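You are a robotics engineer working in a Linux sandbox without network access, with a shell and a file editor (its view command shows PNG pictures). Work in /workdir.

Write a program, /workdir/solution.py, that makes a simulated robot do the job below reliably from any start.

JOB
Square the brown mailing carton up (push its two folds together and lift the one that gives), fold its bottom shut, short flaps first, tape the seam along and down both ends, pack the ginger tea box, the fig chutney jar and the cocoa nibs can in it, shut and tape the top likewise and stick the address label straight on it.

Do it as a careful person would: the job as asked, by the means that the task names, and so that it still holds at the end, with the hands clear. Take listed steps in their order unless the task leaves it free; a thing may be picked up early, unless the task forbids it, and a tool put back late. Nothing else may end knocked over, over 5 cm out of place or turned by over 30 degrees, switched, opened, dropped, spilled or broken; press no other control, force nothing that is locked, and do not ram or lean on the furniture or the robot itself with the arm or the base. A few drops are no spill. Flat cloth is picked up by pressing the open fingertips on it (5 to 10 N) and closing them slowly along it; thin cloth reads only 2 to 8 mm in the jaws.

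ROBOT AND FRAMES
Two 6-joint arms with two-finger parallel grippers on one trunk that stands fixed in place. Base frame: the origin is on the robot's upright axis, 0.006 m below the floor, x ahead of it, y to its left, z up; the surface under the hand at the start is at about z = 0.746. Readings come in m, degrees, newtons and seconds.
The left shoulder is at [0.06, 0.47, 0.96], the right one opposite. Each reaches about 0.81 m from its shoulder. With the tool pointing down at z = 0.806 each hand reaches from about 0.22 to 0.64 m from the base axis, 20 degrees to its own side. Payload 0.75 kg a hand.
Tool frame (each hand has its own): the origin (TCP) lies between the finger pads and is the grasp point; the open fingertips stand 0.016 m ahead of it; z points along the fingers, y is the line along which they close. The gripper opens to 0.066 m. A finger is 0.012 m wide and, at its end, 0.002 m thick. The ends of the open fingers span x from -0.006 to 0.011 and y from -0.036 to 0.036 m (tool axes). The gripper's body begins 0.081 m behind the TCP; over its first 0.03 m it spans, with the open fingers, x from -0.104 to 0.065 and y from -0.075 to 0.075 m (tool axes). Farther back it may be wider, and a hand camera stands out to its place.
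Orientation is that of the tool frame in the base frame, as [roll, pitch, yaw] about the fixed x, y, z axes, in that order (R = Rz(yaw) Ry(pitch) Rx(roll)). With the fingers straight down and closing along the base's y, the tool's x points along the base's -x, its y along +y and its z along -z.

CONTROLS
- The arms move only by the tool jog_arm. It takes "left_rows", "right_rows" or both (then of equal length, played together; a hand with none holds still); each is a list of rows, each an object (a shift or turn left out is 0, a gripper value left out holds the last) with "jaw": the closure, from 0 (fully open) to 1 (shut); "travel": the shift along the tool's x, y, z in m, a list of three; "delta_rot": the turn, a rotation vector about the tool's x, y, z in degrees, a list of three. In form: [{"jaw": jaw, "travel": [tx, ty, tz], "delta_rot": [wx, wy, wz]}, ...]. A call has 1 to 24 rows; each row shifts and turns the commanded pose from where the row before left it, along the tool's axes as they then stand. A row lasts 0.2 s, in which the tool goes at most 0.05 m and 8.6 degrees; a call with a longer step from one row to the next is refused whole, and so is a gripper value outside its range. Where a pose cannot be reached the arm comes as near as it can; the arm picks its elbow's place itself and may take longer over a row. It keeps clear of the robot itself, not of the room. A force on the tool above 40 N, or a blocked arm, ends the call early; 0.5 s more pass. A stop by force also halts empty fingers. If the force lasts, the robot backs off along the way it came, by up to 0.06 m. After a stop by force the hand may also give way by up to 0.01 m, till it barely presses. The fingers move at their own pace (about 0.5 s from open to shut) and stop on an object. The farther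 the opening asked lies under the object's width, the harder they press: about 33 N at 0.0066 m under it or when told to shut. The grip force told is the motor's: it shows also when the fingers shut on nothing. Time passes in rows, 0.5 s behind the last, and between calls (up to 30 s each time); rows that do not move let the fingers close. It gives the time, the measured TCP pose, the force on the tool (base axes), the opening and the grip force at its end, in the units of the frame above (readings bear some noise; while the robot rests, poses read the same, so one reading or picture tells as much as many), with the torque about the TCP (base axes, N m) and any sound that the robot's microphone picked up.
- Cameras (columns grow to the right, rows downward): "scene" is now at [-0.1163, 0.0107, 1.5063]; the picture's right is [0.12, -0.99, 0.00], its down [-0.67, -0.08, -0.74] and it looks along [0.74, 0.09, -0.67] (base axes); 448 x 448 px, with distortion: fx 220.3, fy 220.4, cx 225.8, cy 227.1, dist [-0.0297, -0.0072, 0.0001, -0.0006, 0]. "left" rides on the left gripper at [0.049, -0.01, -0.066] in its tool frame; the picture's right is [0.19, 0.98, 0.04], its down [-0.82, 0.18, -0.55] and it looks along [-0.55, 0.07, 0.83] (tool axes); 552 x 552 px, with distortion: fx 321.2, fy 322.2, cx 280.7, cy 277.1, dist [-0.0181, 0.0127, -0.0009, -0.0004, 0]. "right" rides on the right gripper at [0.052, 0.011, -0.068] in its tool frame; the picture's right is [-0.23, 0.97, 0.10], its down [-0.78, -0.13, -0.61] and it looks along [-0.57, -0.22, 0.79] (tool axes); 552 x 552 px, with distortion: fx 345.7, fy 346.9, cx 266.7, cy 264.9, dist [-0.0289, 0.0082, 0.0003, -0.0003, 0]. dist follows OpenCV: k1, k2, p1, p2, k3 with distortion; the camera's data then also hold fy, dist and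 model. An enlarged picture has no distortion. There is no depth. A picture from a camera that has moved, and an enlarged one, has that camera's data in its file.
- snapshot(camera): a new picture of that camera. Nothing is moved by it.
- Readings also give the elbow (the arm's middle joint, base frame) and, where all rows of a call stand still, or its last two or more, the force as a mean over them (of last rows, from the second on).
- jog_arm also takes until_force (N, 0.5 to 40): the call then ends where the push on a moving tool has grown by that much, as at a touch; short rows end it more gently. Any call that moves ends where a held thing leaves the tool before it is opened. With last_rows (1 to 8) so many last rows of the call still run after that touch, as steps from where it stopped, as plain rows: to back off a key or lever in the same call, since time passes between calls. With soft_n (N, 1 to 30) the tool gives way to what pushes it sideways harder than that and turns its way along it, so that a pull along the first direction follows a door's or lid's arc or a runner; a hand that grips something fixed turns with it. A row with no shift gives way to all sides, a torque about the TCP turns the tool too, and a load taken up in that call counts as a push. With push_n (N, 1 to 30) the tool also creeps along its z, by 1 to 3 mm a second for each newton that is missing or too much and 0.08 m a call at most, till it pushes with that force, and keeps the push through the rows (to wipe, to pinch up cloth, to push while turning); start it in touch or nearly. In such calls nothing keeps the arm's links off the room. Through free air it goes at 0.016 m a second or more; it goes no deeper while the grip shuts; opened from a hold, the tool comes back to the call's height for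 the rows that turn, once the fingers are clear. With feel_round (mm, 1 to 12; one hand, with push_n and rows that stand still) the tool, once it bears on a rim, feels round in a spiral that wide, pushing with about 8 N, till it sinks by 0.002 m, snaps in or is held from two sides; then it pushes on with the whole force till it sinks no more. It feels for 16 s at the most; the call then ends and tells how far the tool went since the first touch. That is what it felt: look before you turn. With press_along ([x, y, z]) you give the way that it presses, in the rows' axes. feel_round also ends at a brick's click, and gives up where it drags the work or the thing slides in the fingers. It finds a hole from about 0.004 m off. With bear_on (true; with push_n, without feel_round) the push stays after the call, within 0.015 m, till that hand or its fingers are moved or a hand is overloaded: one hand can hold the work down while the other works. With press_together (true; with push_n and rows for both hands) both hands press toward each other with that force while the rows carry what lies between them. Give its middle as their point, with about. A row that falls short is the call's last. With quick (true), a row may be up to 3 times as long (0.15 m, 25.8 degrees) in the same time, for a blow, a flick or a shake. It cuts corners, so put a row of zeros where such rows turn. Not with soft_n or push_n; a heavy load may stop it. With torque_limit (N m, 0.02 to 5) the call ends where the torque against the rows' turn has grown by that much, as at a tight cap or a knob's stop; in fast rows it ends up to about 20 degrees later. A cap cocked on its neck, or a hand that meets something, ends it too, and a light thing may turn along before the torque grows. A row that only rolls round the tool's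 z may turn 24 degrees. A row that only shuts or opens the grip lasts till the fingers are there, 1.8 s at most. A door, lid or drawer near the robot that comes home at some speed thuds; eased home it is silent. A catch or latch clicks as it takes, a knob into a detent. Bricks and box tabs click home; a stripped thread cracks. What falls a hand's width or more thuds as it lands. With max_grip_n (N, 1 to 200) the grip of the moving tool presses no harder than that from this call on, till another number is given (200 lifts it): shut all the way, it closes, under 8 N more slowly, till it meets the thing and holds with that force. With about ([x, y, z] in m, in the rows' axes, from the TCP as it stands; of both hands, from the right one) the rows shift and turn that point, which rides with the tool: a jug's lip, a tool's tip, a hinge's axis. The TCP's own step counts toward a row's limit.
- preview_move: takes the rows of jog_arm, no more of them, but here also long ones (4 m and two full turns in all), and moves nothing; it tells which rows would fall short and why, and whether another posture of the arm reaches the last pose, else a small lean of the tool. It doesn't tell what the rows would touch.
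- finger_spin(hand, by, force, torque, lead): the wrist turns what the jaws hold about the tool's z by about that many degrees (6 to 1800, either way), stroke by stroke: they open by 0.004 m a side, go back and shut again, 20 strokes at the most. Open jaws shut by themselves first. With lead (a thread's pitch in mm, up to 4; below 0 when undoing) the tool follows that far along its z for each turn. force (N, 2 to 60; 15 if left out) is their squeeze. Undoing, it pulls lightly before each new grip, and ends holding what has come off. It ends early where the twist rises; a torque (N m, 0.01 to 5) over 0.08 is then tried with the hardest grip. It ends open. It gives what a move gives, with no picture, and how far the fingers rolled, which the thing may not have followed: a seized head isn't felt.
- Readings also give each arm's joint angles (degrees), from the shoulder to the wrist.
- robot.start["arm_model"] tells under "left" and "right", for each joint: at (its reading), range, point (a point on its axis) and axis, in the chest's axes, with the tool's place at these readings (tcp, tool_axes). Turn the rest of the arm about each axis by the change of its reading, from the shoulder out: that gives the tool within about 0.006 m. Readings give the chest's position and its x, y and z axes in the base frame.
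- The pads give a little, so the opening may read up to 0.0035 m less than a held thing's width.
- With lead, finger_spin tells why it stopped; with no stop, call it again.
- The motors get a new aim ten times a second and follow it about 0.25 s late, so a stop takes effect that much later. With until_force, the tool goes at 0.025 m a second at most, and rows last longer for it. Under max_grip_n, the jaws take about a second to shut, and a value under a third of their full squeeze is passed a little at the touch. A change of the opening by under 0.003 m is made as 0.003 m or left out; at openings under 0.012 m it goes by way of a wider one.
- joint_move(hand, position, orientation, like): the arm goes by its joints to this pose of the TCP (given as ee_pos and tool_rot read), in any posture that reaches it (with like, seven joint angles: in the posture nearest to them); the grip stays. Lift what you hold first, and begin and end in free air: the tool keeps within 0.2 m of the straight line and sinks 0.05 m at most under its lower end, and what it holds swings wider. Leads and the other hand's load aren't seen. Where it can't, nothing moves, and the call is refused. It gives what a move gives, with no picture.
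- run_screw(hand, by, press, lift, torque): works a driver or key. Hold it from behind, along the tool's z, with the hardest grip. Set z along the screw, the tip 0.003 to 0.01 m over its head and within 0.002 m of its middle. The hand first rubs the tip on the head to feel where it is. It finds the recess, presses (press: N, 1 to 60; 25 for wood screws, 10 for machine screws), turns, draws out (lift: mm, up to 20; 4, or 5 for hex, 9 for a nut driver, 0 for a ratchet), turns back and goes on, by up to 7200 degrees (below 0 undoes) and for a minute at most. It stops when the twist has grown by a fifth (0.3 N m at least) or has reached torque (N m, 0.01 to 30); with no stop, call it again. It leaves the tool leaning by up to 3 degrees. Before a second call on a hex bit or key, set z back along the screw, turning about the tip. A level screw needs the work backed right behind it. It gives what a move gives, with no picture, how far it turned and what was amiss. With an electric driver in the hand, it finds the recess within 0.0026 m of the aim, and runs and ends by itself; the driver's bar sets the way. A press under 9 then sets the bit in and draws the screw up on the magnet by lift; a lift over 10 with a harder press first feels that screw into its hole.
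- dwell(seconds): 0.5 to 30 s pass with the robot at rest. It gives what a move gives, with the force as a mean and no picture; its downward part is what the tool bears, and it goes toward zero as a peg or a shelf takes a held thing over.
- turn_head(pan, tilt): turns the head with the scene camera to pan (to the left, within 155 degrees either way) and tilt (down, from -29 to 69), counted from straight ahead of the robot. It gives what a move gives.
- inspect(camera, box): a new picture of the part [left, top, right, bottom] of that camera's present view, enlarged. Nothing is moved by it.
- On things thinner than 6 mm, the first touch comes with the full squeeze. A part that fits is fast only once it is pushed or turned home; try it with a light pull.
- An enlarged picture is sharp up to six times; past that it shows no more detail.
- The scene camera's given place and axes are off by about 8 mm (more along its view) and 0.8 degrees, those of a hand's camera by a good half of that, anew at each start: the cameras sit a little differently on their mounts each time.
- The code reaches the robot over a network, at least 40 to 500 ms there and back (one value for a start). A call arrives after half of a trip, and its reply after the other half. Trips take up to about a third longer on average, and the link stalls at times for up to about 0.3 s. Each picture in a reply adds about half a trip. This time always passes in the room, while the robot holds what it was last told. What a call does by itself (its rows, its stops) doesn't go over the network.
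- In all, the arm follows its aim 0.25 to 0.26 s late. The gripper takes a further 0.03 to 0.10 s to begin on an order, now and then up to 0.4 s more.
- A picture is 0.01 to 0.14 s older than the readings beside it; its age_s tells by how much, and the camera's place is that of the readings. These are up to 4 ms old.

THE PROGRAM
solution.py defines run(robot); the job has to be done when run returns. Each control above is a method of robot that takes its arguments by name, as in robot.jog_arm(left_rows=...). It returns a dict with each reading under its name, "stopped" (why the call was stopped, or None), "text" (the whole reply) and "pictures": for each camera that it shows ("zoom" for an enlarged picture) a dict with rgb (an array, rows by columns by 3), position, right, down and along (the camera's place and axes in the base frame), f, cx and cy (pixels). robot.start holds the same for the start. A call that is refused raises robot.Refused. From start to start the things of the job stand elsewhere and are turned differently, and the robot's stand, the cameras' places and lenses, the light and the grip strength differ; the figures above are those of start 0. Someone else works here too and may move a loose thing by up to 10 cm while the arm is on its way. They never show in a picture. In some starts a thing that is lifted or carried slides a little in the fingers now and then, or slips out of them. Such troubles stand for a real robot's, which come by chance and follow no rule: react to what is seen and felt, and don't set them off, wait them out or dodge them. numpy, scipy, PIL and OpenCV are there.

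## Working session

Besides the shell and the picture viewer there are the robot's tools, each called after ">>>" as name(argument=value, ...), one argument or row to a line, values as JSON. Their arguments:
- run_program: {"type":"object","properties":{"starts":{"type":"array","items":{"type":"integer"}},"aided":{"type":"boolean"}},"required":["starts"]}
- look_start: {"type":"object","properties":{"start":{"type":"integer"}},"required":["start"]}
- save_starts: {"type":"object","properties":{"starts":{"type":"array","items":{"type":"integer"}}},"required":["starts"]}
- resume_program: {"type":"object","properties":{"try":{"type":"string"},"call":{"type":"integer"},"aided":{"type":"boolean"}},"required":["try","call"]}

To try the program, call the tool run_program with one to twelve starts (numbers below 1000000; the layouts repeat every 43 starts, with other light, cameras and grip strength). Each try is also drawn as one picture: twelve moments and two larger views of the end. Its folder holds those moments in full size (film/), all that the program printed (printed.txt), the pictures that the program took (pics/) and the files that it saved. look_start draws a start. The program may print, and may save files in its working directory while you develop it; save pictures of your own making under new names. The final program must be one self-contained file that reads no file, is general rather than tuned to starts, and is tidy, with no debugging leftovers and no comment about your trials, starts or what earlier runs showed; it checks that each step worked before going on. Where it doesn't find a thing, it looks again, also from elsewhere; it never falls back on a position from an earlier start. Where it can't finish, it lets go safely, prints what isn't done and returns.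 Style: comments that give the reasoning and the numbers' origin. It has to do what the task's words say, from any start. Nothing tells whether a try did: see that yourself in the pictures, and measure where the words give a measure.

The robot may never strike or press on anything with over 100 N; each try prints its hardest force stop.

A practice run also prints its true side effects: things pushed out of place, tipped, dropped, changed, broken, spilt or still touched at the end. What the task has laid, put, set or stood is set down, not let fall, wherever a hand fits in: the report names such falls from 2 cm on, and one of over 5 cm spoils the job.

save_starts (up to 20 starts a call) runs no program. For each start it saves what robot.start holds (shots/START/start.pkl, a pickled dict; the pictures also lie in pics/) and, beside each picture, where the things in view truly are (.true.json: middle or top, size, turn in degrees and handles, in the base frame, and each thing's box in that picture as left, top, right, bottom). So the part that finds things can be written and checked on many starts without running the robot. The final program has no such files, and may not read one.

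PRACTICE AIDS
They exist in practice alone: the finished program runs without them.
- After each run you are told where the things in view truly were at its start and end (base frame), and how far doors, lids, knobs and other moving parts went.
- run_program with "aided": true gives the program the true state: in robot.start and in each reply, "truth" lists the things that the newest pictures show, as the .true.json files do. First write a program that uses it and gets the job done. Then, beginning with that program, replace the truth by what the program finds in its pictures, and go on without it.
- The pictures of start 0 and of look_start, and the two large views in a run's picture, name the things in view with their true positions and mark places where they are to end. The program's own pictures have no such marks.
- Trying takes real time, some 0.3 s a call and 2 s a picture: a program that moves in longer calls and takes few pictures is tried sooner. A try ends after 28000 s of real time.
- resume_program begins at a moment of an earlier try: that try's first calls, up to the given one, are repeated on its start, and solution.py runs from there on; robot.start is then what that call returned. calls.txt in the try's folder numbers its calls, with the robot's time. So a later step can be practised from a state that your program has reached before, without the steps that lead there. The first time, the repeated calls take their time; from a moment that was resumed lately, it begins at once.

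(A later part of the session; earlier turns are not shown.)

```bash
cd /workdir; cat src/7_ways.py src/8_plan.py
```

```text
# ------------------------------------------------------------ the hands' poses for each step
# In the carton's frame unless said otherwise. A pair of poses or ways is [left, right].

OUTSIDE = END + CARD
SQUEEZE = 12    # the push on the flat carton's folds


def touching(point, R, part=TIP, push=ZERO):
    """The hand's pose with `part` of it at `point`."""
    return Pose(point - R @ part, R, np.asarray(push, float))


def above(pose, height):
    return pose.shifted(Z * height)


def raising(angle, force=0, gap=0, tilt=33):
    """Both hands at the carton's two folds, with its short walls raised to `angle`.

    The left fold has the long wall under it: there steep fingers are a stop, borne down on the
    table so that they cannot ride over it, and later lean back from the wall that comes up. The
    right fold, with the short wall under it, is the one that gives; it is pushed along that wall,
    whose end lies 5 to 9 mm high. With the heel on the table, `tilt` sets the toe to that height.
    """
    along, force = vec(cos(angle), 0, sin(angle)), force * ramp(angle, (20, 40, 65, 102, 120), (1, .75, .4, .35, 0))
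    left, right = ramp(angle, (45, 85), (25, 53)), ramp(angle, (40, 70), (tilt, 20))
    # Past 125 degrees the right hand only sinks, and the carton slides under it.
    crease = vec(END + WIDTH * max(0, cos(125) - cos(angle)), 0, .012 * sin(tilt) - WIDTH * sin(FLAT))
    fold = crease + (WIDTH + ramp(angle, (15, 45), (0, .0025)) + gap) * along
    return [touching((-END - gap, 0, .012 * sin(left)), tool(0, left), TOE, force * max(.3, cos(angle)) * (X - Z) - 2 * Z),
            touching(fold, tool(180, right), TOE, -force * along - Z * (2 + force / 3) * (angle <= FLAT))]


def opening():
    """The main poses of each hand in squaring up; the left one's last two take it away."""
    left, right = zip(raising(FLAT, gap=.01), *map(raising, (10, 45, 70, 102.5)))
    return [[above(left[0], .08), *left, left[-1].shifted((-.03, 0, .02)), left[-1].shifted((-.07, 0, .155))],
            [above(right[0], .08), *right, raising(134)[1]]]


def rolling(start, end, angle):
    """Each hand's ways to carry the carton between them, as in a lathe, and roll it by `angle`
    about the x axis of the frames `start` and `end`. The shut right fingertips are only a pivot;
    the open left ones turn it. Fingertips slide on the walls when over 15 degrees off square."""
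    def way(side, R, turning):
        def hand(axis, share, gap=0, load=0):
            return axis @ touching(side * (OUTSIDE + gap) * X, turn('x', turning * (share - .5)) @ R, TOE,
                                   (0 if gap else -side * CLASP, 0, load))

        return [hand(above(start, .09), 0, .03), hand(start, 0, .02), hand(start, 0),
                *[hand(axis, share, load=weight) for axis, share in zip(high[0].toward(high[1], shares), shares)],
                hand(end, 1), hand(end, 1, .02), hand(above(end, .09), 1, .03)]

    # The flaps' corners swing 0.147 m out from the carton's middle. Unless it is rolled, it slides.
    lift, weight = (.055, 1.5) if angle else (0, 0)
    high = [Pose((*axis.p[:2], max(start.p[2], end.p[2]) + lift), axis.R) for axis in (start, end)]
    shares = np.linspace(0, 1, 7)
    # Till it is taped, the left fingertips keep it square; for that they must not lie along its creases.
    middles = (0, 25, 45, -10) if angle < 0 else (0, -25, 25, -45, 45)
    return [[way(-1, turn('x', middle) @ tool(0, 80), angle) for middle in middles],
            [way(1, turn('x', middle) @ tool(180, 78), 0) for middle in (0, -30, 30)]]


# The push between the hands, and where the axis of each roll passes through the carton before and
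# after it: from lying onto its top flaps, from there onto its side again, and on onto its bottom.
CLASP = 8
HIGH_AXIS, FAR_AXIS = Pose((0, 0, SIDE + .028)), Pose((0, .026, TUBE))
STAND_UP, LAY_DOWN = (HIGH_AXIS, FAR_AXIS, -90), (FAR_AXIS, HIGH_AXIS, 90)
SET_UPRIGHT = Pose((0, .018, SIDE + .002)), Pose((0, 0, WALL / 2 + .021)), 90
ON_ITS_SIDE = Pose((0, -.025, 0))

# While folding, the left hand leans in from the left with its jaws one above the other, and the
# right one comes from above with its jaws along x; the bulky sides point away from the robot.
FOLDERS = [tool(yaw, tilt, -90) for yaw, tilt in ((0, 48), (0, 57), (-15, 55), (0, 40))]
WEDGE, BACKING_JAWS = tool(90, 0), .048


def on_flap(crease, inward, angle, radii, off):
    """A point `off` outside a flap that is folded by `angle`, and the flap's outward normal."""
    normal = Z * sin(angle) - inward * cos(angle)
    return crease + (Z * cos(angle) + inward * sin(angle)) * ramp(angle, (0, 45, 90), radii) + normal * off, normal


def short_flap(rim, side, R, angle, gap=0):
    """One fingertip of the open left (-1) or right (1) hand on the short flap of its side."""
    y, radii = (.02, (.05, .046, .04)) if side < 0 else (.038, (.06, .062, .066))
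    point, normal = on_flap((side * END, y, rim), -side * X, angle, radii, CARD + gap)
    return touching(point, R, TIP - Y * WIDE / 2, -normal * (0 if gap else 1.8))


def wedging(rim, depth, push=ZERO):
    """The open right hand with one fingertip at the edge of each folded short flap."""
    return touching((0, .038, rim - depth), WEDGE, push=push)


def long_flap(rim, side, R, angle, gap=0):
    """The shut left fingertips on the near (-1) or the far (1) long flap. They rub it towards its
    crease, which bears the carton down on the table instead of pushing it away."""
    point, normal = on_flap((-.055, side * SIDE, rim + CARD), -side * Y, angle,
                            (.068, .053, .048), CARD + gap + ramp(angle, (0, 25), (.006, 0)))
    corner = min(normal @ R @ vec(x, y, 0) for x in (-.006, .006) for y in (-.002, .002))
    return touching(point - normal * corner, R, push=-normal * (0 if gap else 4))


def backing(rim, angle, gap=0):
    """One right fingertip on the near flap. The other ends up 0.02 m lower, before the near wall,
    and backs that wall once the jaws have closed to BACKING_JAWS."""
    point, normal = on_flap((-.025, -SIDE, rim + CARD), Y, angle, [.052] * 3, CARD + .002 + gap)
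    return touching(point, turn('x', 20) @ tool(0, -12), TOE + Y * WIDE / 2, -normal * (0 if gap else 4))


def sweeping(flap, *which, start=-3, count=19):
    """From above, down behind a flap that stands at the angle `start`, and over with it."""
    behind = flap(*which, start, .014)
    return [above(behind, .04), behind, *[flap(*which, angle) for angle in np.linspace(start, 90, count)]]


def closing(flap, *which):
    """The same for a long flap that has been folded, and has sprung back by about half."""
    return sweeping(flap, *which, start=35, count=7)


def folding(rim):
    """In their main poses, the ways of the left hand and of the right one for the short flaps and
    the near one, and then of each for the far flap."""
    sweep = functools.partial(sweeping, count=3)
    return [[sweep(short_flap, rim, -1, R) + sweep(long_flap, rim, -1, R) for R in FOLDERS],
            [sweep(short_flap, rim, 1, WEDGE)],
            [sweep(long_flap, rim, 1, R) for R in FOLDERS], [closing(backing, rim)]]


def holding(point, R, part, start, force):
    """The way for a part of the left hand to come down on a point of the carton's top."""
    return [touching(point + off, R, part, -Z * push) for off, push in ((start, 0), (.012 * Z, 0), (ZERO, force))]


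def straddling(rim):
    """An open fingertip on each long flap, leaning away from the tape gun."""
    return [holding(vec(-.06, 0, rim + 2 * CARD), tool(*hand), HEEL, Z * .09, 12)
            for hand in ((0, 60), (-15, 60), (0, 48), (-25, 55), (15, 60))]


def cornering(rim):
    """On the far edge, beside the tape gun's path, and with a finger's back, as its tip would pierce
    the card. The nearer it is to the middle, the less the carton swivels about it."""
    return [holding(vec(x, SIDE, rim + 2 * CARD), tool(-26, tilt, -70), KNUCKLE, (-.015, 0, .04), 13)
            for tilt in (76, 72) for x in (-.055, -.065, -.075, -.085)]


def gun_grasp(lean):
    """The hand on the gun's handle, in the gun's frame, leaning back from the roll of tape."""
    return Pose(HANDLE, tool(0, lean))


# The hand leans back as far as the robot's body lets it. When lifted, the gun sags in the fingers
# till its handle meets the hand, at a lean of 36 degrees.
LEANS = 30, 15, 0, -10, -20
SAG = 36
SAGGED = gun_grasp(SAG).shifted((-.006, 0, -.004))
GUN_BALLS = np.array([(x, HANDLE[1], -.004, .022) for x in (-.14, -.11, -.08)] + [
    (*ROLL + .025 * heading(angle), .034) for angle in range(0, 360, 60)] + [(.11, -.03, 0, .03), (*ROLLER, .028)])


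def gun_ways(grasp=SAGGED):
    """In its frame, ways down to where the gun lies. It turns about its nose there, by as much as it sags."""
    def hand(lean, share):
        lifted = max(lean, 0)
        gun = nose @ Pose(R=turn('y', share * (SAG - lifted))) @ nose.inverse()
        return Pose(gun @ HANDLE, gun_grasp(lean + share * (lifted - lean)).R) @ SAGGED.inverse() @ grasp

    nose = Pose((ROLLER[0], 0, -GUN_HALF))
    return [[above(hand(lean, 1), .06), *[hand(lean, share) for share in np.linspace(1, 0, 4)]] for lean in LEANS]


def carried(balls, grasp):
    return np.column_stack([grasp.inverse() @ balls[:, :3], balls[:, 3]])


def taping(rim, grasp, flattest=40):
    """The gun's runs, by name. Each entry gives the roller's x and height over the top, the
    handle's slope (90 is upright, less leans ahead and stretches the arm) and the push along x and z."""
    wall, top = OUTSIDE + ROLLER_RADIUS - .001, ROLLER_RADIUS - .003
    seam = [(x, top, ramp(x, (-.1, .03, .1), (58, 76, 80)), -1.8, -3.5) for x in np.linspace(.072, -.108, 6)]
    # The roller may trail by 20 mm, as arm and fingers give. So it goes well past each edge before
    # it turns, or it would be jammed against the face that it is leaving.
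    runs = {'near': [(wall + .04, .03, 74, 0, 0), (wall + .025, -.058, 82, 0, 0)],
            # At a slope under 78 the gun's frame would bear on the top edge instead.
            'right end': [(wall, -.058, 82, -2.6, 0), (wall, -.034, 82, -2.6, 0)],
            'right edge': [(wall, -.002, 82, -2.6, 2), (wall, top + .009, 80, -1.8, 1.5),
                           (END - .005, top, 80, -1.8, -2), seam[0]],
            'right seam': seam[1:2], 'left seam': seam[2:],
            'left edge': [(x, top, 56, -1.8, -3.5) for x in (-.114, -.12, -.127, -.135)],
            # The blade, 26 mm above the roller, meets the card from a slope of 44 on.
            'left wall': [(-wall, -.008, flattest + 2, 2.5, 0), (-wall, -.018, flattest, 2.5, 0)],
            'left end': [(-wall, -.048, flattest, 2.5, 0)],
            'cut': [(-wall, -.05, 64, 3, 0)],
            'away': [(-wall - .04, -.05, 60, 0, 0), (-wall - .04, .05, 70, 0, 0), (.1, .05, 76, 0, 0)]}

    def hand(x, z, slope, along, up):
        # The push along the seam twists the gun in the jaws, which takes the roller off the seam.
        y = ramp(along, (-2.6, 0, 2.5), (-.009, 0, .016))
        return touching((x, y, rim + 2 * CARD + z), turn('y', slope) @ turn('x', 90) @ grasp.R,
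                        grasp.inverse() @ ROLLER, (along, 0, up))

    return {name: [hand(*entry) for entry in run] for name, run in runs.items()}


# How far the fingertips reach over the label's edge, and how wide they open for that.
LABEL_GRIP, LABEL_JAWS = .014, .03
LABEL_BALLS = np.array([(0, 0, .055, .04), (0, 0, .09, .04)])
# As on the leaflet: lengthwise on the top, towards one long side.
LABEL_PLACE = Pose((0, -.02, UPRIGHT + 2 * CARD))
# How the hand may hold it: the jaws one above the other, and the fingers along it or at an angle.
PINCHES = [turn('x', angle) @ turn('z', spin) for angle in (0, 15, -15, 30, 40) for spin in (-90, 90)]


def peeling(pinch):
    """In the feeder's frame: ways to the label's free edge, and away with it."""
    return [[touching((0, LABEL_EDGE + y, FEEDER_TOP + z), tool(90, tilt) @ pinch) for y, z in (
        (-.025, .05), (-.012, .004), (LABEL_GRIP, 0), (-.01, .015), (-.03, .04), (-.04, .1))] for tilt in (70, 60)]


def labelling(pinch):
    """The label droops so that its free end hangs 0.055 m under the fingertips and 0.083 m ahead.
    That end is put down first; then the hand sinks in an arc about it."""
    return LABEL_PLACE @ [touching((LABEL_LENGTH / 2 - back, 0, z), tool(0, tilt) @ pinch) for back, z, tilt in (
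        (.083, .11, 70), (.083, .055, 70), (.094, .03, 67), (.099, .007, 64), (.135, .025, 64), (.17, .08, 64))]


def dabbing(x, height=0):
    """Both right fingertips on the label, side by side across it."""
    return LABEL_PLACE @ touching((x, 0, height), tool(180, 15), TOE, ZERO if height else -6 * Z)


# Where each article stands in the carton, the hand's tilt, and how far off the middle and how deep
# under the top it grips. The hand is as wide as the carton, so it enters slantwise; this keeps it
# 5 mm or more from the flaps and the goods. The lowest article is where the right flap dips in.
# The jar is held by its lid, as fingertips slip off its sloping shoulder.
PACKING = {'ginger tea box': SimpleNamespace(x=.031, y=.021, yaw=77, tilt=26, along=.012, depth=.012),
           'cocoa nibs can': SimpleNamespace(x=-.044, y=.023, yaw=127, tilt=19, along=0, depth=.012),
           'fig chutney jar': SimpleNamespace(x=-.029, y=-.041, yaw=-102, tilt=22, along=0, depth=.002)}


def goods_grasps(thing, tilt, along=0):
    """In the article's frame: the jaws across its width. Close by the robot's plate the hand may
    also have to lean sideways; the jaws then tip the box into line."""
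    grasps = [Pose(Z * (thing.seen.height - PACKING[thing.name].depth) + heading(yaw) * along, tool(yaw, tilt))
              for yaw in range(0, 360, 180 if thing.turned else 30)]
    return grasps + [touching(grasp @ TIP, turn('x', lean * side) @ grasp.R)
                     for lean in (10, 20, 30) for side in (1, -1) for grasp in grasps if thing.turned]


def as_held(thing, grasp):
    """The grasp once the article is lifted, with its frame turned so that the hand points along x."""
    if thing.turned:
        grasp = touching(grasp @ TIP, turn('x', -atan2(grasp.R[1, 2], -grasp.R[2, 2])) @ grasp.R)
    return Pose(R=turn('z', atan2(grasp.R[0, 1], grasp.R[1, 1]))) @ grasp


def packing_grasps(thing):
    return goods_grasps(thing, PACKING[thing.name].tilt, PACKING[thing.name].along)


def descents(grasps):
    return [[above(grasp @ Pose(-.05 * Z), .06), above(grasp, .06), grasp] for grasp in grasps]


def packing(name, grasp):
    """Past the flaps' edges in the middle of the opening, and then aside and down to its place."""
    place = PACKING[name]
    return [standing((place.x * share, place.y * share, z), place.yaw) @ grasp
            for share, z in ((.3, .205), (.3, .16), (1, .115), (1, 2 * CARD))]
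# -------------------------------------------------------------------- choosing where to work

def points_in(blocks):
    return np.vstack([pose @ lattice(*[np.linspace(-h, h, 2 + int(h / .017)) for h in half])
                      for pose, half in blocks])


def gap_to(blocks, balls):
    return (distance_to(blocks, balls[:, :3]) - balls[:, 3]).min(initial=1)


def swept_by(arm, path, *bulk):
    middles, radii = arm.balls(path, *bulk)
    return np.vstack([np.column_stack([posture, radii]) for posture in middles])


def in_way(thing, balls):
    return gap_to(thing.blocks(), balls) < .008


def apart(a, b):
    """How far two places are from each other; a turn counts like the way of the carton's end."""
    return norm(a.p - b.p) + END * np.radians(abs(wrapped(a.yaw - b.yaw)))


def best_spot(scene, spots, cost, foot, shapes, needs, enough):
    """The spot for the carton with the most room and reach to spare, less its cost.

    Given in the spot's frame, the points `foot` have to be on the table and the blocks `shapes`
    have to be free; each of `needs` is an arm, the ways of which it has to manage one, its jaws'
    width and its load. Loose things in the way only count against a spot, as they can be moved.
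    Gives the pose, its margin, and the balls that carton and arms take up near the table.
    """
    loose = {scene.gun: .014, **{good: .0015 for good in scene.goods}}
    fixed, body = scene.blocks(scene.carton, *loose), points_in(shapes)
    best = SimpleNamespace(score=-1, margin=-1)
    for spot in sorted(spots, key=cost):
        least, points = max(best.score + cost(spot), -.002), spot @ body
        if least >= enough:
            break
        margin = min(enough, scene.on_table(spot @ foot) + .01, distance_to(fixed, points).min() + .01,
                     distance_to(BODY, points[body[:, 2] > .02]).min(initial=1))
        balls = [np.column_stack([points, np.zeros(len(points))])]
        for arm, ways, width, load in needs:
            if margin > least:
                choice = arm.choose(spot @ ways, BODY + fixed, enough=enough, width=width, load=load)
                margin = min(margin, choice.margin)
                balls.append(swept_by(arm, choice.path, width, load))
        if margin > least:
            balls = np.vstack(balls)
            balls = balls[balls[:, 2] - balls[:, 3] < scene.table + .11]
            score = margin - cost(spot) - sum(bother for thing, bother in loose.items() if in_way(thing, balls))
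            if score > best.score:
                best = SimpleNamespace(pose=spot, score=score, margin=margin, balls=balls)
    if best.margin < -.002:
        raise Trouble('there is no spot with room enough to work on the carton')
    return best


def rolling_needs(arms, start, roll, end, part=slice(None)):
    return [(arm, [way[part] for way in ways], width, NOTHING)
            for arm, ways, width in zip(arms, rolling(start @ roll[0], end @ roll[1], roll[2]), (WIDE, 0))]


def working_spot(scene):
    """Where the standing carton is folded, taped, turned over, packed and labelled. The tape gun
    leaves the least choice: it needs the seam some 0.17 m to the left of the right shoulder."""
    left, right = arms = scene.rig.arms
    grasp, needs = SAGGED, []
    for rim in (BOTTOM_UP, UPRIGHT):
        needs += [(right, [sum(taping(rim, grasp).values(), [])], .022, carried(GUN_BALLS, grasp)),
                  (left, cornering(rim), 0, NOTHING), (left, straddling(rim), WIDE, NOTHING)]
        needs += [(arm, ways, WIDE, NOTHING) for arm, ways in zip(arms * 2, folding(rim))]
    needs += rolling_needs(arms, Pose(), STAND_UP, Pose(), slice(-5, None))
    needs += rolling_needs(arms, Pose(), LAY_DOWN, ON_ITS_SIDE) + rolling_needs(arms, ON_ITS_SIDE, SET_UPRIGHT, Pose())
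    needs += [(right, [packing(good.name, packing_grasps(good)[0])], WIDE, NOTHING) for good in scene.goods]
    needs += [(left, [labelling(PINCHES[0])], 0, NOTHING)]
    spots = [standing((x, y, scene.table), yaw) for x, y, yaw in
             lattice(np.arange(.32, .47, .015), np.arange(-.32, -.1, .015), range(-96, -60, 4))]
    # The gun may be laid aside for a time, but in the end it needs its own place again.
    right_end = lattice((END,), (-SIDE, 0, SIDE), (.03,))
    spots = [spot for spot in spots if distance_to(scene.gun.blocks(), spot @ right_end).min() > .03]
    peels = [swept_by(left, left.choose([scene.feeder.pose @ way], BODY).path, 0, NOTHING)
             for pinch in PINCHES for way in peeling(pinch)]

    @functools.cache
    def crowding(spot):
        """By how much the carton would be in the way of the hand that takes the label."""
        carton = [block(spot, (-END, -SIDE, 0), (END, SIDE, UPRIGHT + 2 * CARD))]
        return max(0, .006 - max(gap_to(carton, balls) for balls in peels))

    return best_spot(scene, spots, crowding, lattice((-END, END), (-SIDE, SIDE), (0,)),
                     [block(Pose(), (-END, -SIDE - .02, 0), (END, TUBE - .015, .18))], needs, AMPLE)


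def dragging(x, angles=((90, 0), (180, 0), (0, 0), (0, 20))):
    """Ways to press on the flat carton, which is 0.008 m thick at its left fold and 0.012 m
    from its first crease on."""
    hands = [touching((x, 0, ramp(x, (-.08, .04), (.008, .012))), tool(*hand), HEEL, -6 * Z) for hand in angles]
    return [[above(pose, .09), pose] for pose in hands]


def opening_spot(scene, bother):
    """Where the flat carton can be squared up, and then be taken between the hands: where it is,
    unless it can slide straight to a spot that is better by more than `bother`."""
    here, flat, arms = scene.carton.pose, flat_room(None), scene.rig.arms
    fixed, body = scene.feeder.blocks() + scene.leaflet.blocks(), points_in(flat)

    def swept(spot):
        return np.vstack([pose @ body for pose in here.toward(spot, (0, .33, .66, 1))])

    def cost(spot):
        return 0 if spot is here else bother + .03 * apart(spot, here)

    least = min(.006, distance_to(fixed, here @ body).min() - .001)
    spots = [standing(here.p + (x, y, 0), yaw)
             for x, y, yaw in lattice(np.arange(-.12, .1, .015), np.arange(-.09, .22, .015), range(-104, -75, 7))]
    spots = [here] + [spot for spot in spots if distance_to(fixed, swept(spot)).min() > least]
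    needs = [(arm, [way], WIDE, NOTHING) for arm, way in zip(arms, opening())]
    needs += rolling_needs(arms, Pose(X * .015), STAND_UP, Pose(), slice(4))
    best = best_spot(scene, spots, cost, lattice((-END, END + .05), (-WALL / 2, WALL / 2), (0,)),
                     flat + [block(Pose(), (-END - .06, -TUBE, .05), (END + WIDTH, TUBE, WIDTH))], needs, .013)
    best.balls = np.vstack([best.balls, np.pad(swept(best.pose), ((0, 0), (0, 1)))])
    return best


def places_for(scene, good, keep_clear, work):
    """Free places for an article, outside the balls `keep_clear` and a finger's room from the other
    goods. Those come first from which the right hand can pack it into a carton at `work`."""
    right, others = scene.rig.right, scene.blocks(good)
    goods = [part for other in scene.goods if other is not good for part in other.blocks()]
    carton = [block(work, (-END, -SIDE, 0), (END, SIDE, UPRIGHT + FLAP))]
    radius = norm(good.blocks()[0][1][:2]) if good.turned else good.seen.width / 2
    ranked = []
    for point in lattice(np.arange(.24, .66, .02), np.arange(-.6, .4, .02), (scene.table,)):
        column = point + np.outer((0, .03, .06), Z)
        place = standing(point, atan2(*(point - right.shoulder.p)[1::-1]))
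        if (scene.on_table([point]) > .03 and distance_to(BODY + others, column).min() > radius + .02
                and distance_to(goods, column).min() > radius + .04 and gap_to(good.blocks(place), keep_clear) > .02):
            far = norm(point - right.shoulder.p)
            margin = -1 if far > .72 else right.choose(place @ descents(packing_grasps(good)), width=WIDE, load=NOTHING,
                                                       blocks=BODY + carton + scene.blocks(good, scene.carton)).margin
            ranked.append((.001 * far - np.clip(margin, .003, .015), place))
    ranked.sort(key=lambda entry: entry[0])
    return [place @ standing(ZERO, yaw) for _, place in ranked for yaw in range(0, 360, 180 if good.turned else 60)]


def place_for_gun(scene, keep_clear):
    """The nearest free place for the tape gun, outside the balls `keep_clear`."""
    gun, others = scene.gun, BODY + scene.blocks(scene.gun)
    body, foot = points_in(gun_room(None)), np.array([ROLL, ROLLER, HANDLE])
    places = [standing(gun.pose.p + (x, y, 0), gun.pose.yaw + yaw)
              for x, y, yaw in lattice(np.arange(-.2, .21, .025), np.arange(-.25, .11, .025), range(-180, 180, 20))]
    for place in sorted(places, key=lambda place: apart(place, gun.pose)):
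        if (scene.on_table(place @ foot) > .005 and distance_to(others, place @ body).min() > .02
                and gap_to(gun.blocks(place), keep_clear) > .018
                and scene.rig.right.choose(place @ gun_ways(), others, width=WIDE).margin > .008):
            return place
    raise Trouble('there is no free place for the tape gun')
```

```bash
cd /workdir; cat src/3_pictures.py src/6_scene.py
```

```text
# ---------------------------------------------------------------------------------- pictures

# Light and colour cast vary so much that the table can have the hue of the tea box or of the
# jar's lid. So things are found by their outlines, and a colour only has to be plausible:
# these are generous ranges of green / red, blue / green and brightness.
COLOURS = {'red': ((0, .55, 60), (.6, 1.5, 255)), 'yellow': ((.72, 0, 100), (1.15, .7, 255)),
           'pale': ((.78, .78, 100), (1.25, 1.3, 255)), 'dark': ((.65, .65, 0), (2, 2, 130))}
DIRECTIONS = 12


class View:
    """An undistorted picture and its camera, whose axes are right, down and along the view."""

    def __init__(self, picture):
        axes = np.column_stack([picture[name] for name in ('right', 'down', 'along')])
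        self.camera = Pose(picture['position'], Rotation.from_matrix(axes).as_matrix())
        self.rgb, self.focal = picture['rgb'], picture['f']
        self.centre = vec(picture['cx'], picture['cy'])
        self.hidden = np.pad(np.zeros(np.subtract(self.rgb.shape[:2], 2), np.uint8), 1, constant_values=1)

    def project(self, points):
        local = (points - self.camera.p) @ self.camera.R
        return self.centre + self.focal * local[..., :2] / np.maximum(local[..., 2:], .01)

    def scale(self, points):
        """Pixels per metre."""
        return self.focal / np.maximum((points - self.camera.p) @ self.camera.R[:, 2], .01)

    def index(self, pixels):
        rows, columns = self.hidden.shape
        return (np.clip(pixels[..., 1] + .5, 0, rows - 1).astype(int),
                np.clip(pixels[..., 0] + .5, 0, columns - 1).astype(int))

    def hide(self, blocks=(), middles=(), radii=()):
        """Marks what blocks and balls cover: there, a missing edge says nothing."""
        for pose, half in blocks:
            corners = self.project(pose @ (lattice(*[(-1, 1)] * 3) * half))
            cv2.fillConvexPoly(self.hidden, cv2.convexHull(np.int32(corners)), 1)
        for middle, radius in zip(middles, radii):
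            size = int(radius * self.scale(middle))
            if size < .6 * self.focal:      # a larger one is beside or behind a hand's own camera
                cv2.circle(self.hidden, np.int32(self.project(middle)), size, 1, -1)

    def tints(self):
        red, green, blue = cv2.split(cv2.blur(np.float32(self.rgb), (5, 5)) + 1)
        return np.dstack([green / red, blue / green, np.maximum(red, blue)])

    def likeness(self, colour, pixels):
        """From 0 to 1, how well the pixels pass for one of COLOURS."""
        at = self.index(pixels)
        beyond = (self.tints[at] - np.clip(self.tints[at], *COLOURS[colour])) / (.1, .12, 30)
        return np.where(self.hidden[at], .7, np.exp(-(beyond ** 2).sum(-1)))

    def edges(self):
        """For each direction and pixel, how far off the nearest faint and the nearest clear edge
        of that direction lie. Hue counts double, as shadows and glints have none."""
        lab = cv2.cvtColor(np.float32(self.rgb) / 255, cv2.COLOR_RGB2Lab) * np.float32([1, 2, 1.5])
        lab = cv2.GaussianBlur(lab, (0, 0), 1)
        across, down = (cv2.Sobel(lab, -1, *order) for order in ((1, 0), (0, 1)))
        a, b = (cv2.GaussianBlur(part.sum(2), (0, 0), 1.5)
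                for part in (2 * across * down, across ** 2 - down ** 2))
        direction = np.degrees(np.arctan2(a, b)) / 2 + 90
        found = [cv2.Canny(np.int16(10 * across), np.int16(10 * down), limit, 1.5 * limit, L2gradient=True)
                 for limit in (70, 200)]
        return np.array([np.dstack([cv2.distanceTransform(np.uint8((edge == 0) | (abs(wrapped(direction - angle, 180)) > 17)),
                                                          cv2.DIST_L2, 3) for edge in found])
                         for angle in np.arange(DIRECTIONS) * 180 / DIRECTIONS]).clip(0, 1000)


class Outline:
    """Fits a model to pictures.

    A model is a function of its sizes that gives lines (colour or None, corners). A closed line
    is a face, and counts only from the side from which it runs anticlockwise. The model stands
    in `frame`, moved by x, y and yaw; `ranges` gives each of these and each size to be found,
    as (least, most) or as one number for either way. Without a yaw, the thing is round and
    its model is turned towards each camera.
    """

    def __init__(self, model, frame, **ranges):
        self.model, self.frame, self.names = model, frame, list(ranges)
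        low, high = np.transpose([span if np.ndim(span) else (-span, span) for span in ranges.values()])
        self.middle, self.half = (low + high) / 2, (high - low) / 2
        self.dice = np.random.default_rng(0)
        lines, self.extent = self.corners(self.dice.uniform(-1, 1, (100, len(low))), ZERO)
        ends = np.cumsum([len(line) for _, line in lines])
        self.lines = [(colour, line[0] is line[-1], end - len(line), end - 1)
                      for (colour, line), end in zip(lines, ends)]
        # Some 150 samples, spread evenly along the lines.
        lengths = norm(np.diff(self.extent, axis=1), axis=2).mean(0)
        lengths[ends[:-1] - 1] = 0
        counts = np.ceil(130 * lengths / lengths.sum()).astype(int)
        self.sides = np.repeat(np.arange(len(counts)), counts)
        self.shares = np.concatenate([(np.arange(n) + .5) / n for n in counts if n])[:, None]

    def values(self, guesses):
        """Guesses run from -1 to 1 over each range."""
        return dict(zip(self.names, (self.middle + self.half * guesses).T))

    def corners(self, guesses, eye):
        sizes = self.values(guesses)
        away = (self.frame.p - eye) @ self.frame.R
        x, y, yaw = (np.reshape(sizes.pop(name, unset), (-1, 1))
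                     for name, unset in (('x', 0), ('y', 0), ('yaw', atan2(away[1], away[0]))))
        lines = self.model(**sizes)
        local = np.empty((3, len(guesses), sum(len(line) for _, line in lines)))
        for k, corner in enumerate(corner for _, line in lines for corner in line):
            local[0, :, k], local[1, :, k], local[2, :, k] = corner
        u, v, w = local
        return lines, self.frame @ np.dstack([x + u * cos(yaw) - v * sin(yaw),
                                              y + u * sin(yaw) + v * cos(yaw), w])

    def score(self, view, guesses, slack, unseen):
        """For each guess, the share of its outline that lies within about `slack` of an edge,
        less for wrong colours. Hidden parts count as poor, with the weight `unseen`."""
        pixels = view.project(self.corners(guesses, view.camera.p)[1])
        steps = np.diff(pixels, axis=1)
        weight, colours = np.ones(steps.shape[:2]), []
        for colour, closed, first, last in self.lines:
            points, runs = pixels[:, first:last], steps[:, first:last]
            if closed:
                area = (points[..., 1] * runs[..., 0] - points[..., 0] * runs[..., 1]).sum(1)
                weight[area < 0, first:last] = 0
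            if colour:
                inside = .75 * points + .25 * points.mean(1, keepdims=True)
                colours.append(view.likeness(colour, inside[:, ::1 + (last - first) // 8]).mean(1))
        direction = np.rint(atan2(steps[..., 1], steps[..., 0]) * DIRECTIONS / 180).astype(int) % DIRECTIONS
        at = view.index(pixels[:, self.sides] + steps[:, self.sides] * self.shares)
        off = view.edges[(direction[:, self.sides], *at)] / np.float32(max(1.5, slack * view.scale(self.frame.p)))
        near, hidden = 1 / (1 + off ** 2), view.hidden[at]
        weight = weight[:, self.sides] * np.where(hidden, unseen, 1) + 1e-9
        share = (np.where(hidden, .3, (near[..., 0] + near[..., 1]) / 2) * weight).sum(1) / weight.sum(1)
        return share - .4 * (1 - np.mean(colours or [1], 0))

    def fit(self, views):
        """Strews guesses over the ranges, then lets the best of them climb while the slack
        shrinks. Gives the pose, the sizes and the quality (0 to 1) of the winner."""
        def scores(guesses, slack, unseen=.5):
            return np.mean([self.score(view, guesses, slack, unseen) for view in views], 0)

        n = len(self.names)
        seen = np.hstack([view.project(self.corners(np.eye(n + 1, n) / 100, view.camera.p)[1])
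                          / view.scale(self.frame.p) for view in views])
        moves = 100 * (seen[:-1] - seen[-1]).reshape(n, -1)

        def strides(slack):
            """Changes of a guess that move the outline by about the slack."""
            return np.linalg.cholesky(np.linalg.inv(moves @ moves.T / seen.shape[1] / slack ** 2 + np.eye(n)))

        slack = max(.006, norm(self.extent[0].std(0)) / 8)
        count = int(np.clip(np.prod(1.5 / np.diag(strides(slack))), 1000, 40000))
        guesses = self.dice.uniform(-1, 1, (count, n))
        marks = np.concatenate([scores(guesses[k:k + 1000], slack) for k in range(0, count, 1000)])
        for slack, keep in zip(np.geomspace(slack, .0004, 30), np.geomspace(80, 4, 30).astype(int)):
            shape = (keep, 10 + 500 // keep, n)
            jumps = .6 * self.dice.standard_t(2, shape) * self.dice.integers(0, 2, shape)
            jumps[:, 0] = 0
            tries = np.clip(guesses[np.argsort(-marks)[:keep], None] + jumps @ strides(slack).T, -1, 1)
            marks = scores(tries.reshape(-1, n), slack).reshape(shape[:2])
            guesses, marks = tries[np.arange(keep), marks.argmax(1)], marks.max(1)
        self.best = guesses[[marks.argmax()]]
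        sizes = self.values(self.best[0])
        x, y, yaw = (sizes.pop(name, 0) for name in ('x', 'y', 'yaw'))
        return SimpleNamespace(pose=self.frame @ standing((x, y, 0), yaw), **sizes,
                               quality=scores(self.best, .0025, unseen=.15)[0])
# ---------------------------------------------------------------------------- finding things

# Postures in which each hand's camera looks at the middle of the table from 0.2 to 0.3 m, with
# all joints as different as can be, so that their errors can be told apart.
LOOKOUTS = {
    'left': [(-57, 7, 101, 32, 52, 117), (-70, 1, 145, 93, 48, -5), (-61, 8, 112, -37, 36, -45),
             (-35, -20, 144, -68, 30, -71), (-56, 6, 123, -148, -24, -148),
             (2, 6, 137, 120, -72, -153), (-34, 7, 104, 143, -52, 63)],
    'right': [(-22, 7, 134, 59, 81, 11), (-1, 2, 116, 11, 58, -134), (-31, -12, 143, -122, -35, -96),
              (40, 8, 98, -154, -64, -80), (55, -3, 145, -117, 34, -4),
              (40, -20, 143, -18, 53, 81), (49, 7, 107, 148, -80, 137)]}
# High up and to the side, where an arm hides nothing from the scene camera.
PARKS = {'left': (.3, .47, 1.06), 'right': (.25, -.65, 1.08)}
# An outline that is really there lies on edges for this share of its length; for the smaller one
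# where it hardly stands out from the table. Misplaced ones reach up to 0.55.
SURE, FAINT = .66, .6


class Scene:
    """What is where on the table, as the cameras show it."""

    def __init__(self, rig):
        self.rig = rig
        self.table, self.seat, self.top = .742, Pose(), None     # until they are calibrated
        self.whole = None
        self.carton = self.gun = self.feeder = self.leaflet = None
        self.goods = []
        # Until the things are found, keep above anything as tall as the goods, and out of the
        # far middle of the table, where a leaflet stands up.
        self.unknown = [block(Pose(), (.1, -1.2, .5), (1.3, .8, .83)),
                        block(Pose(), (.55, -.7, .7), (1, .12, 1.02))]

    def blocks(self, *but):
        things = [self.carton, self.gun, self.feeder, self.leaflet, *self.goods]
        return self.unknown or [part for thing in things if thing not in but for part in thing.blocks()]

    def travel(self, arm, posture, width=None, but=()):
        top = block(Pose(), (0, -1.5, 0), (1.5, 1.5, self.table))
        self.rig.travel(arm, posture, [top, *BODY, *self.blocks(*but)], width)

    def park(self, arm):
        self.travel(arm, arm.solve([Pose(PARKS[arm.side], tool(0, 0))], 1)[0][0])

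    def zoom(self, points):
        """The part of the scene camera's view that holds the points, enlarged six times at most."""
        pixels = self.whole.project(np.reshape(points, (-1, 3)))
        size = len(self.whole.rgb)
        half = np.clip(np.ptp(pixels, axis=0).max() / 2 + 7, size / 12, size / 2)
        middle = np.clip((pixels.min(0) + pixels.max(0)) / 2, half, size - half)
        box = np.rint([*middle - half, *middle + half]).astype(int).tolist()
        view = View(self.rig.call('inspect', camera='scene', box=box)['pictures']['zoom'])
        view.camera = view.camera @ self.seat
        for arm in self.rig.arms:
            middles, radii = arm.balls(arm.read + arm.offset, load=NOTHING)
            view.hide(BASE, middles[0], radii)
        return view

    def hand_view(self, arm):
        view = View(self.rig.call('inspect', camera=arm.side, box=[16, 16, 536, 536])['pictures']['zoom'])
        view.camera = arm.camera(view.camera, arm.read)
        middles, radii = arm.balls(arm.read + arm.offset, load=NOTHING)
        view.hide((), middles[0], radii)
        return view

    def thirds(self):
        """The table within the arms' reach, in three overlapping parts: frame and picture of each."""
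        frames = [Pose((.44, y, self.table)) for y in (.12, -.22, -.58)]
        return [(frame, self.zoom(frame @ lattice((-.24, .26), (-.23, .23), (0,)))) for frame in frames]

    def tour(self):
        """A shot from each lookout."""
        shots = []
        for arm in self.rig.arms:
            for posture in LOOKOUTS[arm.side]:
                self.travel(arm, vec(*posture))
                shots.append((self.hand_view(arm), arm, arm.read))
            self.park(arm)
        return shots

    def outline(self, thing, frame, reach, turned):
        yaw = {'yaw': turned} if thing.turned else {}
        return Outline(thing.model, frame, x=reach, y=reach, **yaw, **thing.sizes)

    def look(self, thing, frame, reach=.02, turned=8, arm=None):
        """How a thing is seen near `frame`, by the scene camera or by that of an arm."""
        outline = self.outline(thing, frame, reach, turned)
        return outline.fit([self.hand_view(arm) if arm else self.zoom(outline.extent)])

    def peek(self, thing, frame):
        """The same, seen from 0.33 m by the camera of a free hand that reaches there."""
        ways = [[Pose(frame.p, tool(yaw, tilt)) @ Pose((.13, 0, -.21))] for tilt in (0, 20) for yaw in range(0, 360, 45)]
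        for arm in self.rig.arms:
            choice = arm.choose(ways, BODY + self.blocks(), self.rig.other(arm), width=WIDE)
            if choice.margin > .005 and not len(arm.load):
                self.travel(arm, choice.path[0], WIDE)
                seen = self.look(thing, frame, arm=arm)
                self.park(arm)
                return seen
        return self.look(thing, frame)

    def guesses(self, thing, parts):
        """The likeliest place in each part of the table, the best first."""
        guesses = [self.outline(thing, Pose((*frame.p[:2], thing.pose.p[2]), thing.pose.R), .26,
                                thing.turned).fit([view]) for frame, view in parts]
        return sorted(guesses, key=lambda guess: -guess.quality)

    def search(self, thing, parts):
        """Looks closely at these places, also from elsewhere, till the thing is there."""
        for look, guess in itertools.product([self.look, self.peek], self.guesses(thing, parts)):
            seen = look(thing, guess.pose)
            if seen.quality > SURE:
                thing.seen = seen
                return True
        return False

    def sight(self, thing, arm=None):
        """How a thing is seen where it should be, or failing that, round about."""
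        seen = self.look(thing, thing.pose, arm=arm)
        return seen if seen.quality > SURE else self.look(thing, self.look(thing, thing.pose, .13, 40).pose)

    def spot(self, thing, arm=None, least=SURE):
        """Notes that, if the thing is really there."""
        seen = self.sight(thing, arm)
        if seen.quality > least:
            thing.seen = seen
        return seen.quality > least

    def find(self, thing, arm=None):
        """The same, and then once more with the arms out of the way, all over the table."""
        if not self.spot(thing, arm):
            for each in self.rig.arms:
                self.park(each)
            if not self.spot(thing, least=FAINT) and not self.search(thing, self.thirds()):
                raise Trouble(f'the {thing.name} is not to be seen as it should be')

    def on_table(self, points):
        """How far the outermost point lies within the part of the table that is known."""
        return min(cv2.pointPolygonTest(self.top, point[:2].tolist(), True) for point in points)

    def survey(self):
        """Calibrates cameras and arms, and finds the things."""
        for arm in self.rig.arms:
            self.park(arm)
        self.rig.call('turn_head', pan=-15, tilt=52)
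        self.whole = View(self.rig.call('snapshot', camera='scene')['pictures']['scene'])
        parts = self.thirds()
        self.carton = Thing('carton', flat_carton, flat_room, standing(Z * self.table, -90), 50)
        self.carton.seen = max((self.look(self.carton, guess.pose) for guess in self.guesses(self.carton, parts)),
                               key=lambda seen: seen.quality)
        x, y, _ = (self.carton.pose.inverse() @ np.dstack([GROUND, 0 * GROUND[..., 0]])).transpose(2, 0, 1)
        relief = ramp(x, (-END, WIDTH - END, WIDTH + END), (.0075, .0128, .0128), 0, 0) * (abs(y) < TUBE)
        shots = [(view, None, None) for _, view in parts] + self.tour()
        self.table, self.seat, self.top = calibrate(shots, self.rig.arms, self.table, relief, self.rig.dice)

        facing = standing(Z * self.table, -90)
        self.carton.seen.pose = facing
        self.gun = Thing('tape gun', tape_gun, gun_room, facing.shifted(Z * GUN_HALF), 180)
        self.feeder = Thing('label feeder', feeder, feeder_room, facing, 80)
        self.leaflet = Thing('leaflet', leaflet, leaflet_room, Pose(facing.p), 30)
        self.goods = [
            Thing('ginger tea box', tea_box, goods_room, facing, 90,
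                  length=(.075, .098), width=(.038, .052), height=(.052, .07)),
            Thing('cocoa nibs can', can, goods_room, facing, None, width=(.046, .062), height=(.062, .084)),
            Thing('fig chutney jar', jar, goods_room, facing, None, width=(.05, .054), height=(.064, .068))]
        parts = self.thirds()
        for thing in (self.carton, self.gun, self.feeder, self.leaflet, *self.goods):
            if not self.search(thing, parts) and not self.search(thing, self.thirds()):
                raise Trouble(f'the {thing.name} is nowhere to be seen')
        self.unknown = []
        self.widen_table()

    def widen_table(self):
        """The calibration has seen the table's front part; adds the rest, up to its side edges."""
        outline = Outline(table_sides, self.leaflet.pose, y=.15, yaw=14)
        seen = outline.fit([self.zoom(outline.extent)])
        if seen.quality > SURE:
            front = ((self.top[:, 0] - seen.pose.p[:2]) @ seen.pose.R[:2, 0]).min()
            corners = seen.pose @ lattice((front + .05, .1), (.02 - TABLE_HALF, TABLE_HALF - .02), (0,))
            self.top = cv2.convexHull(np.float32(np.vstack([self.top[:, 0], corners[:, :2]])))
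```

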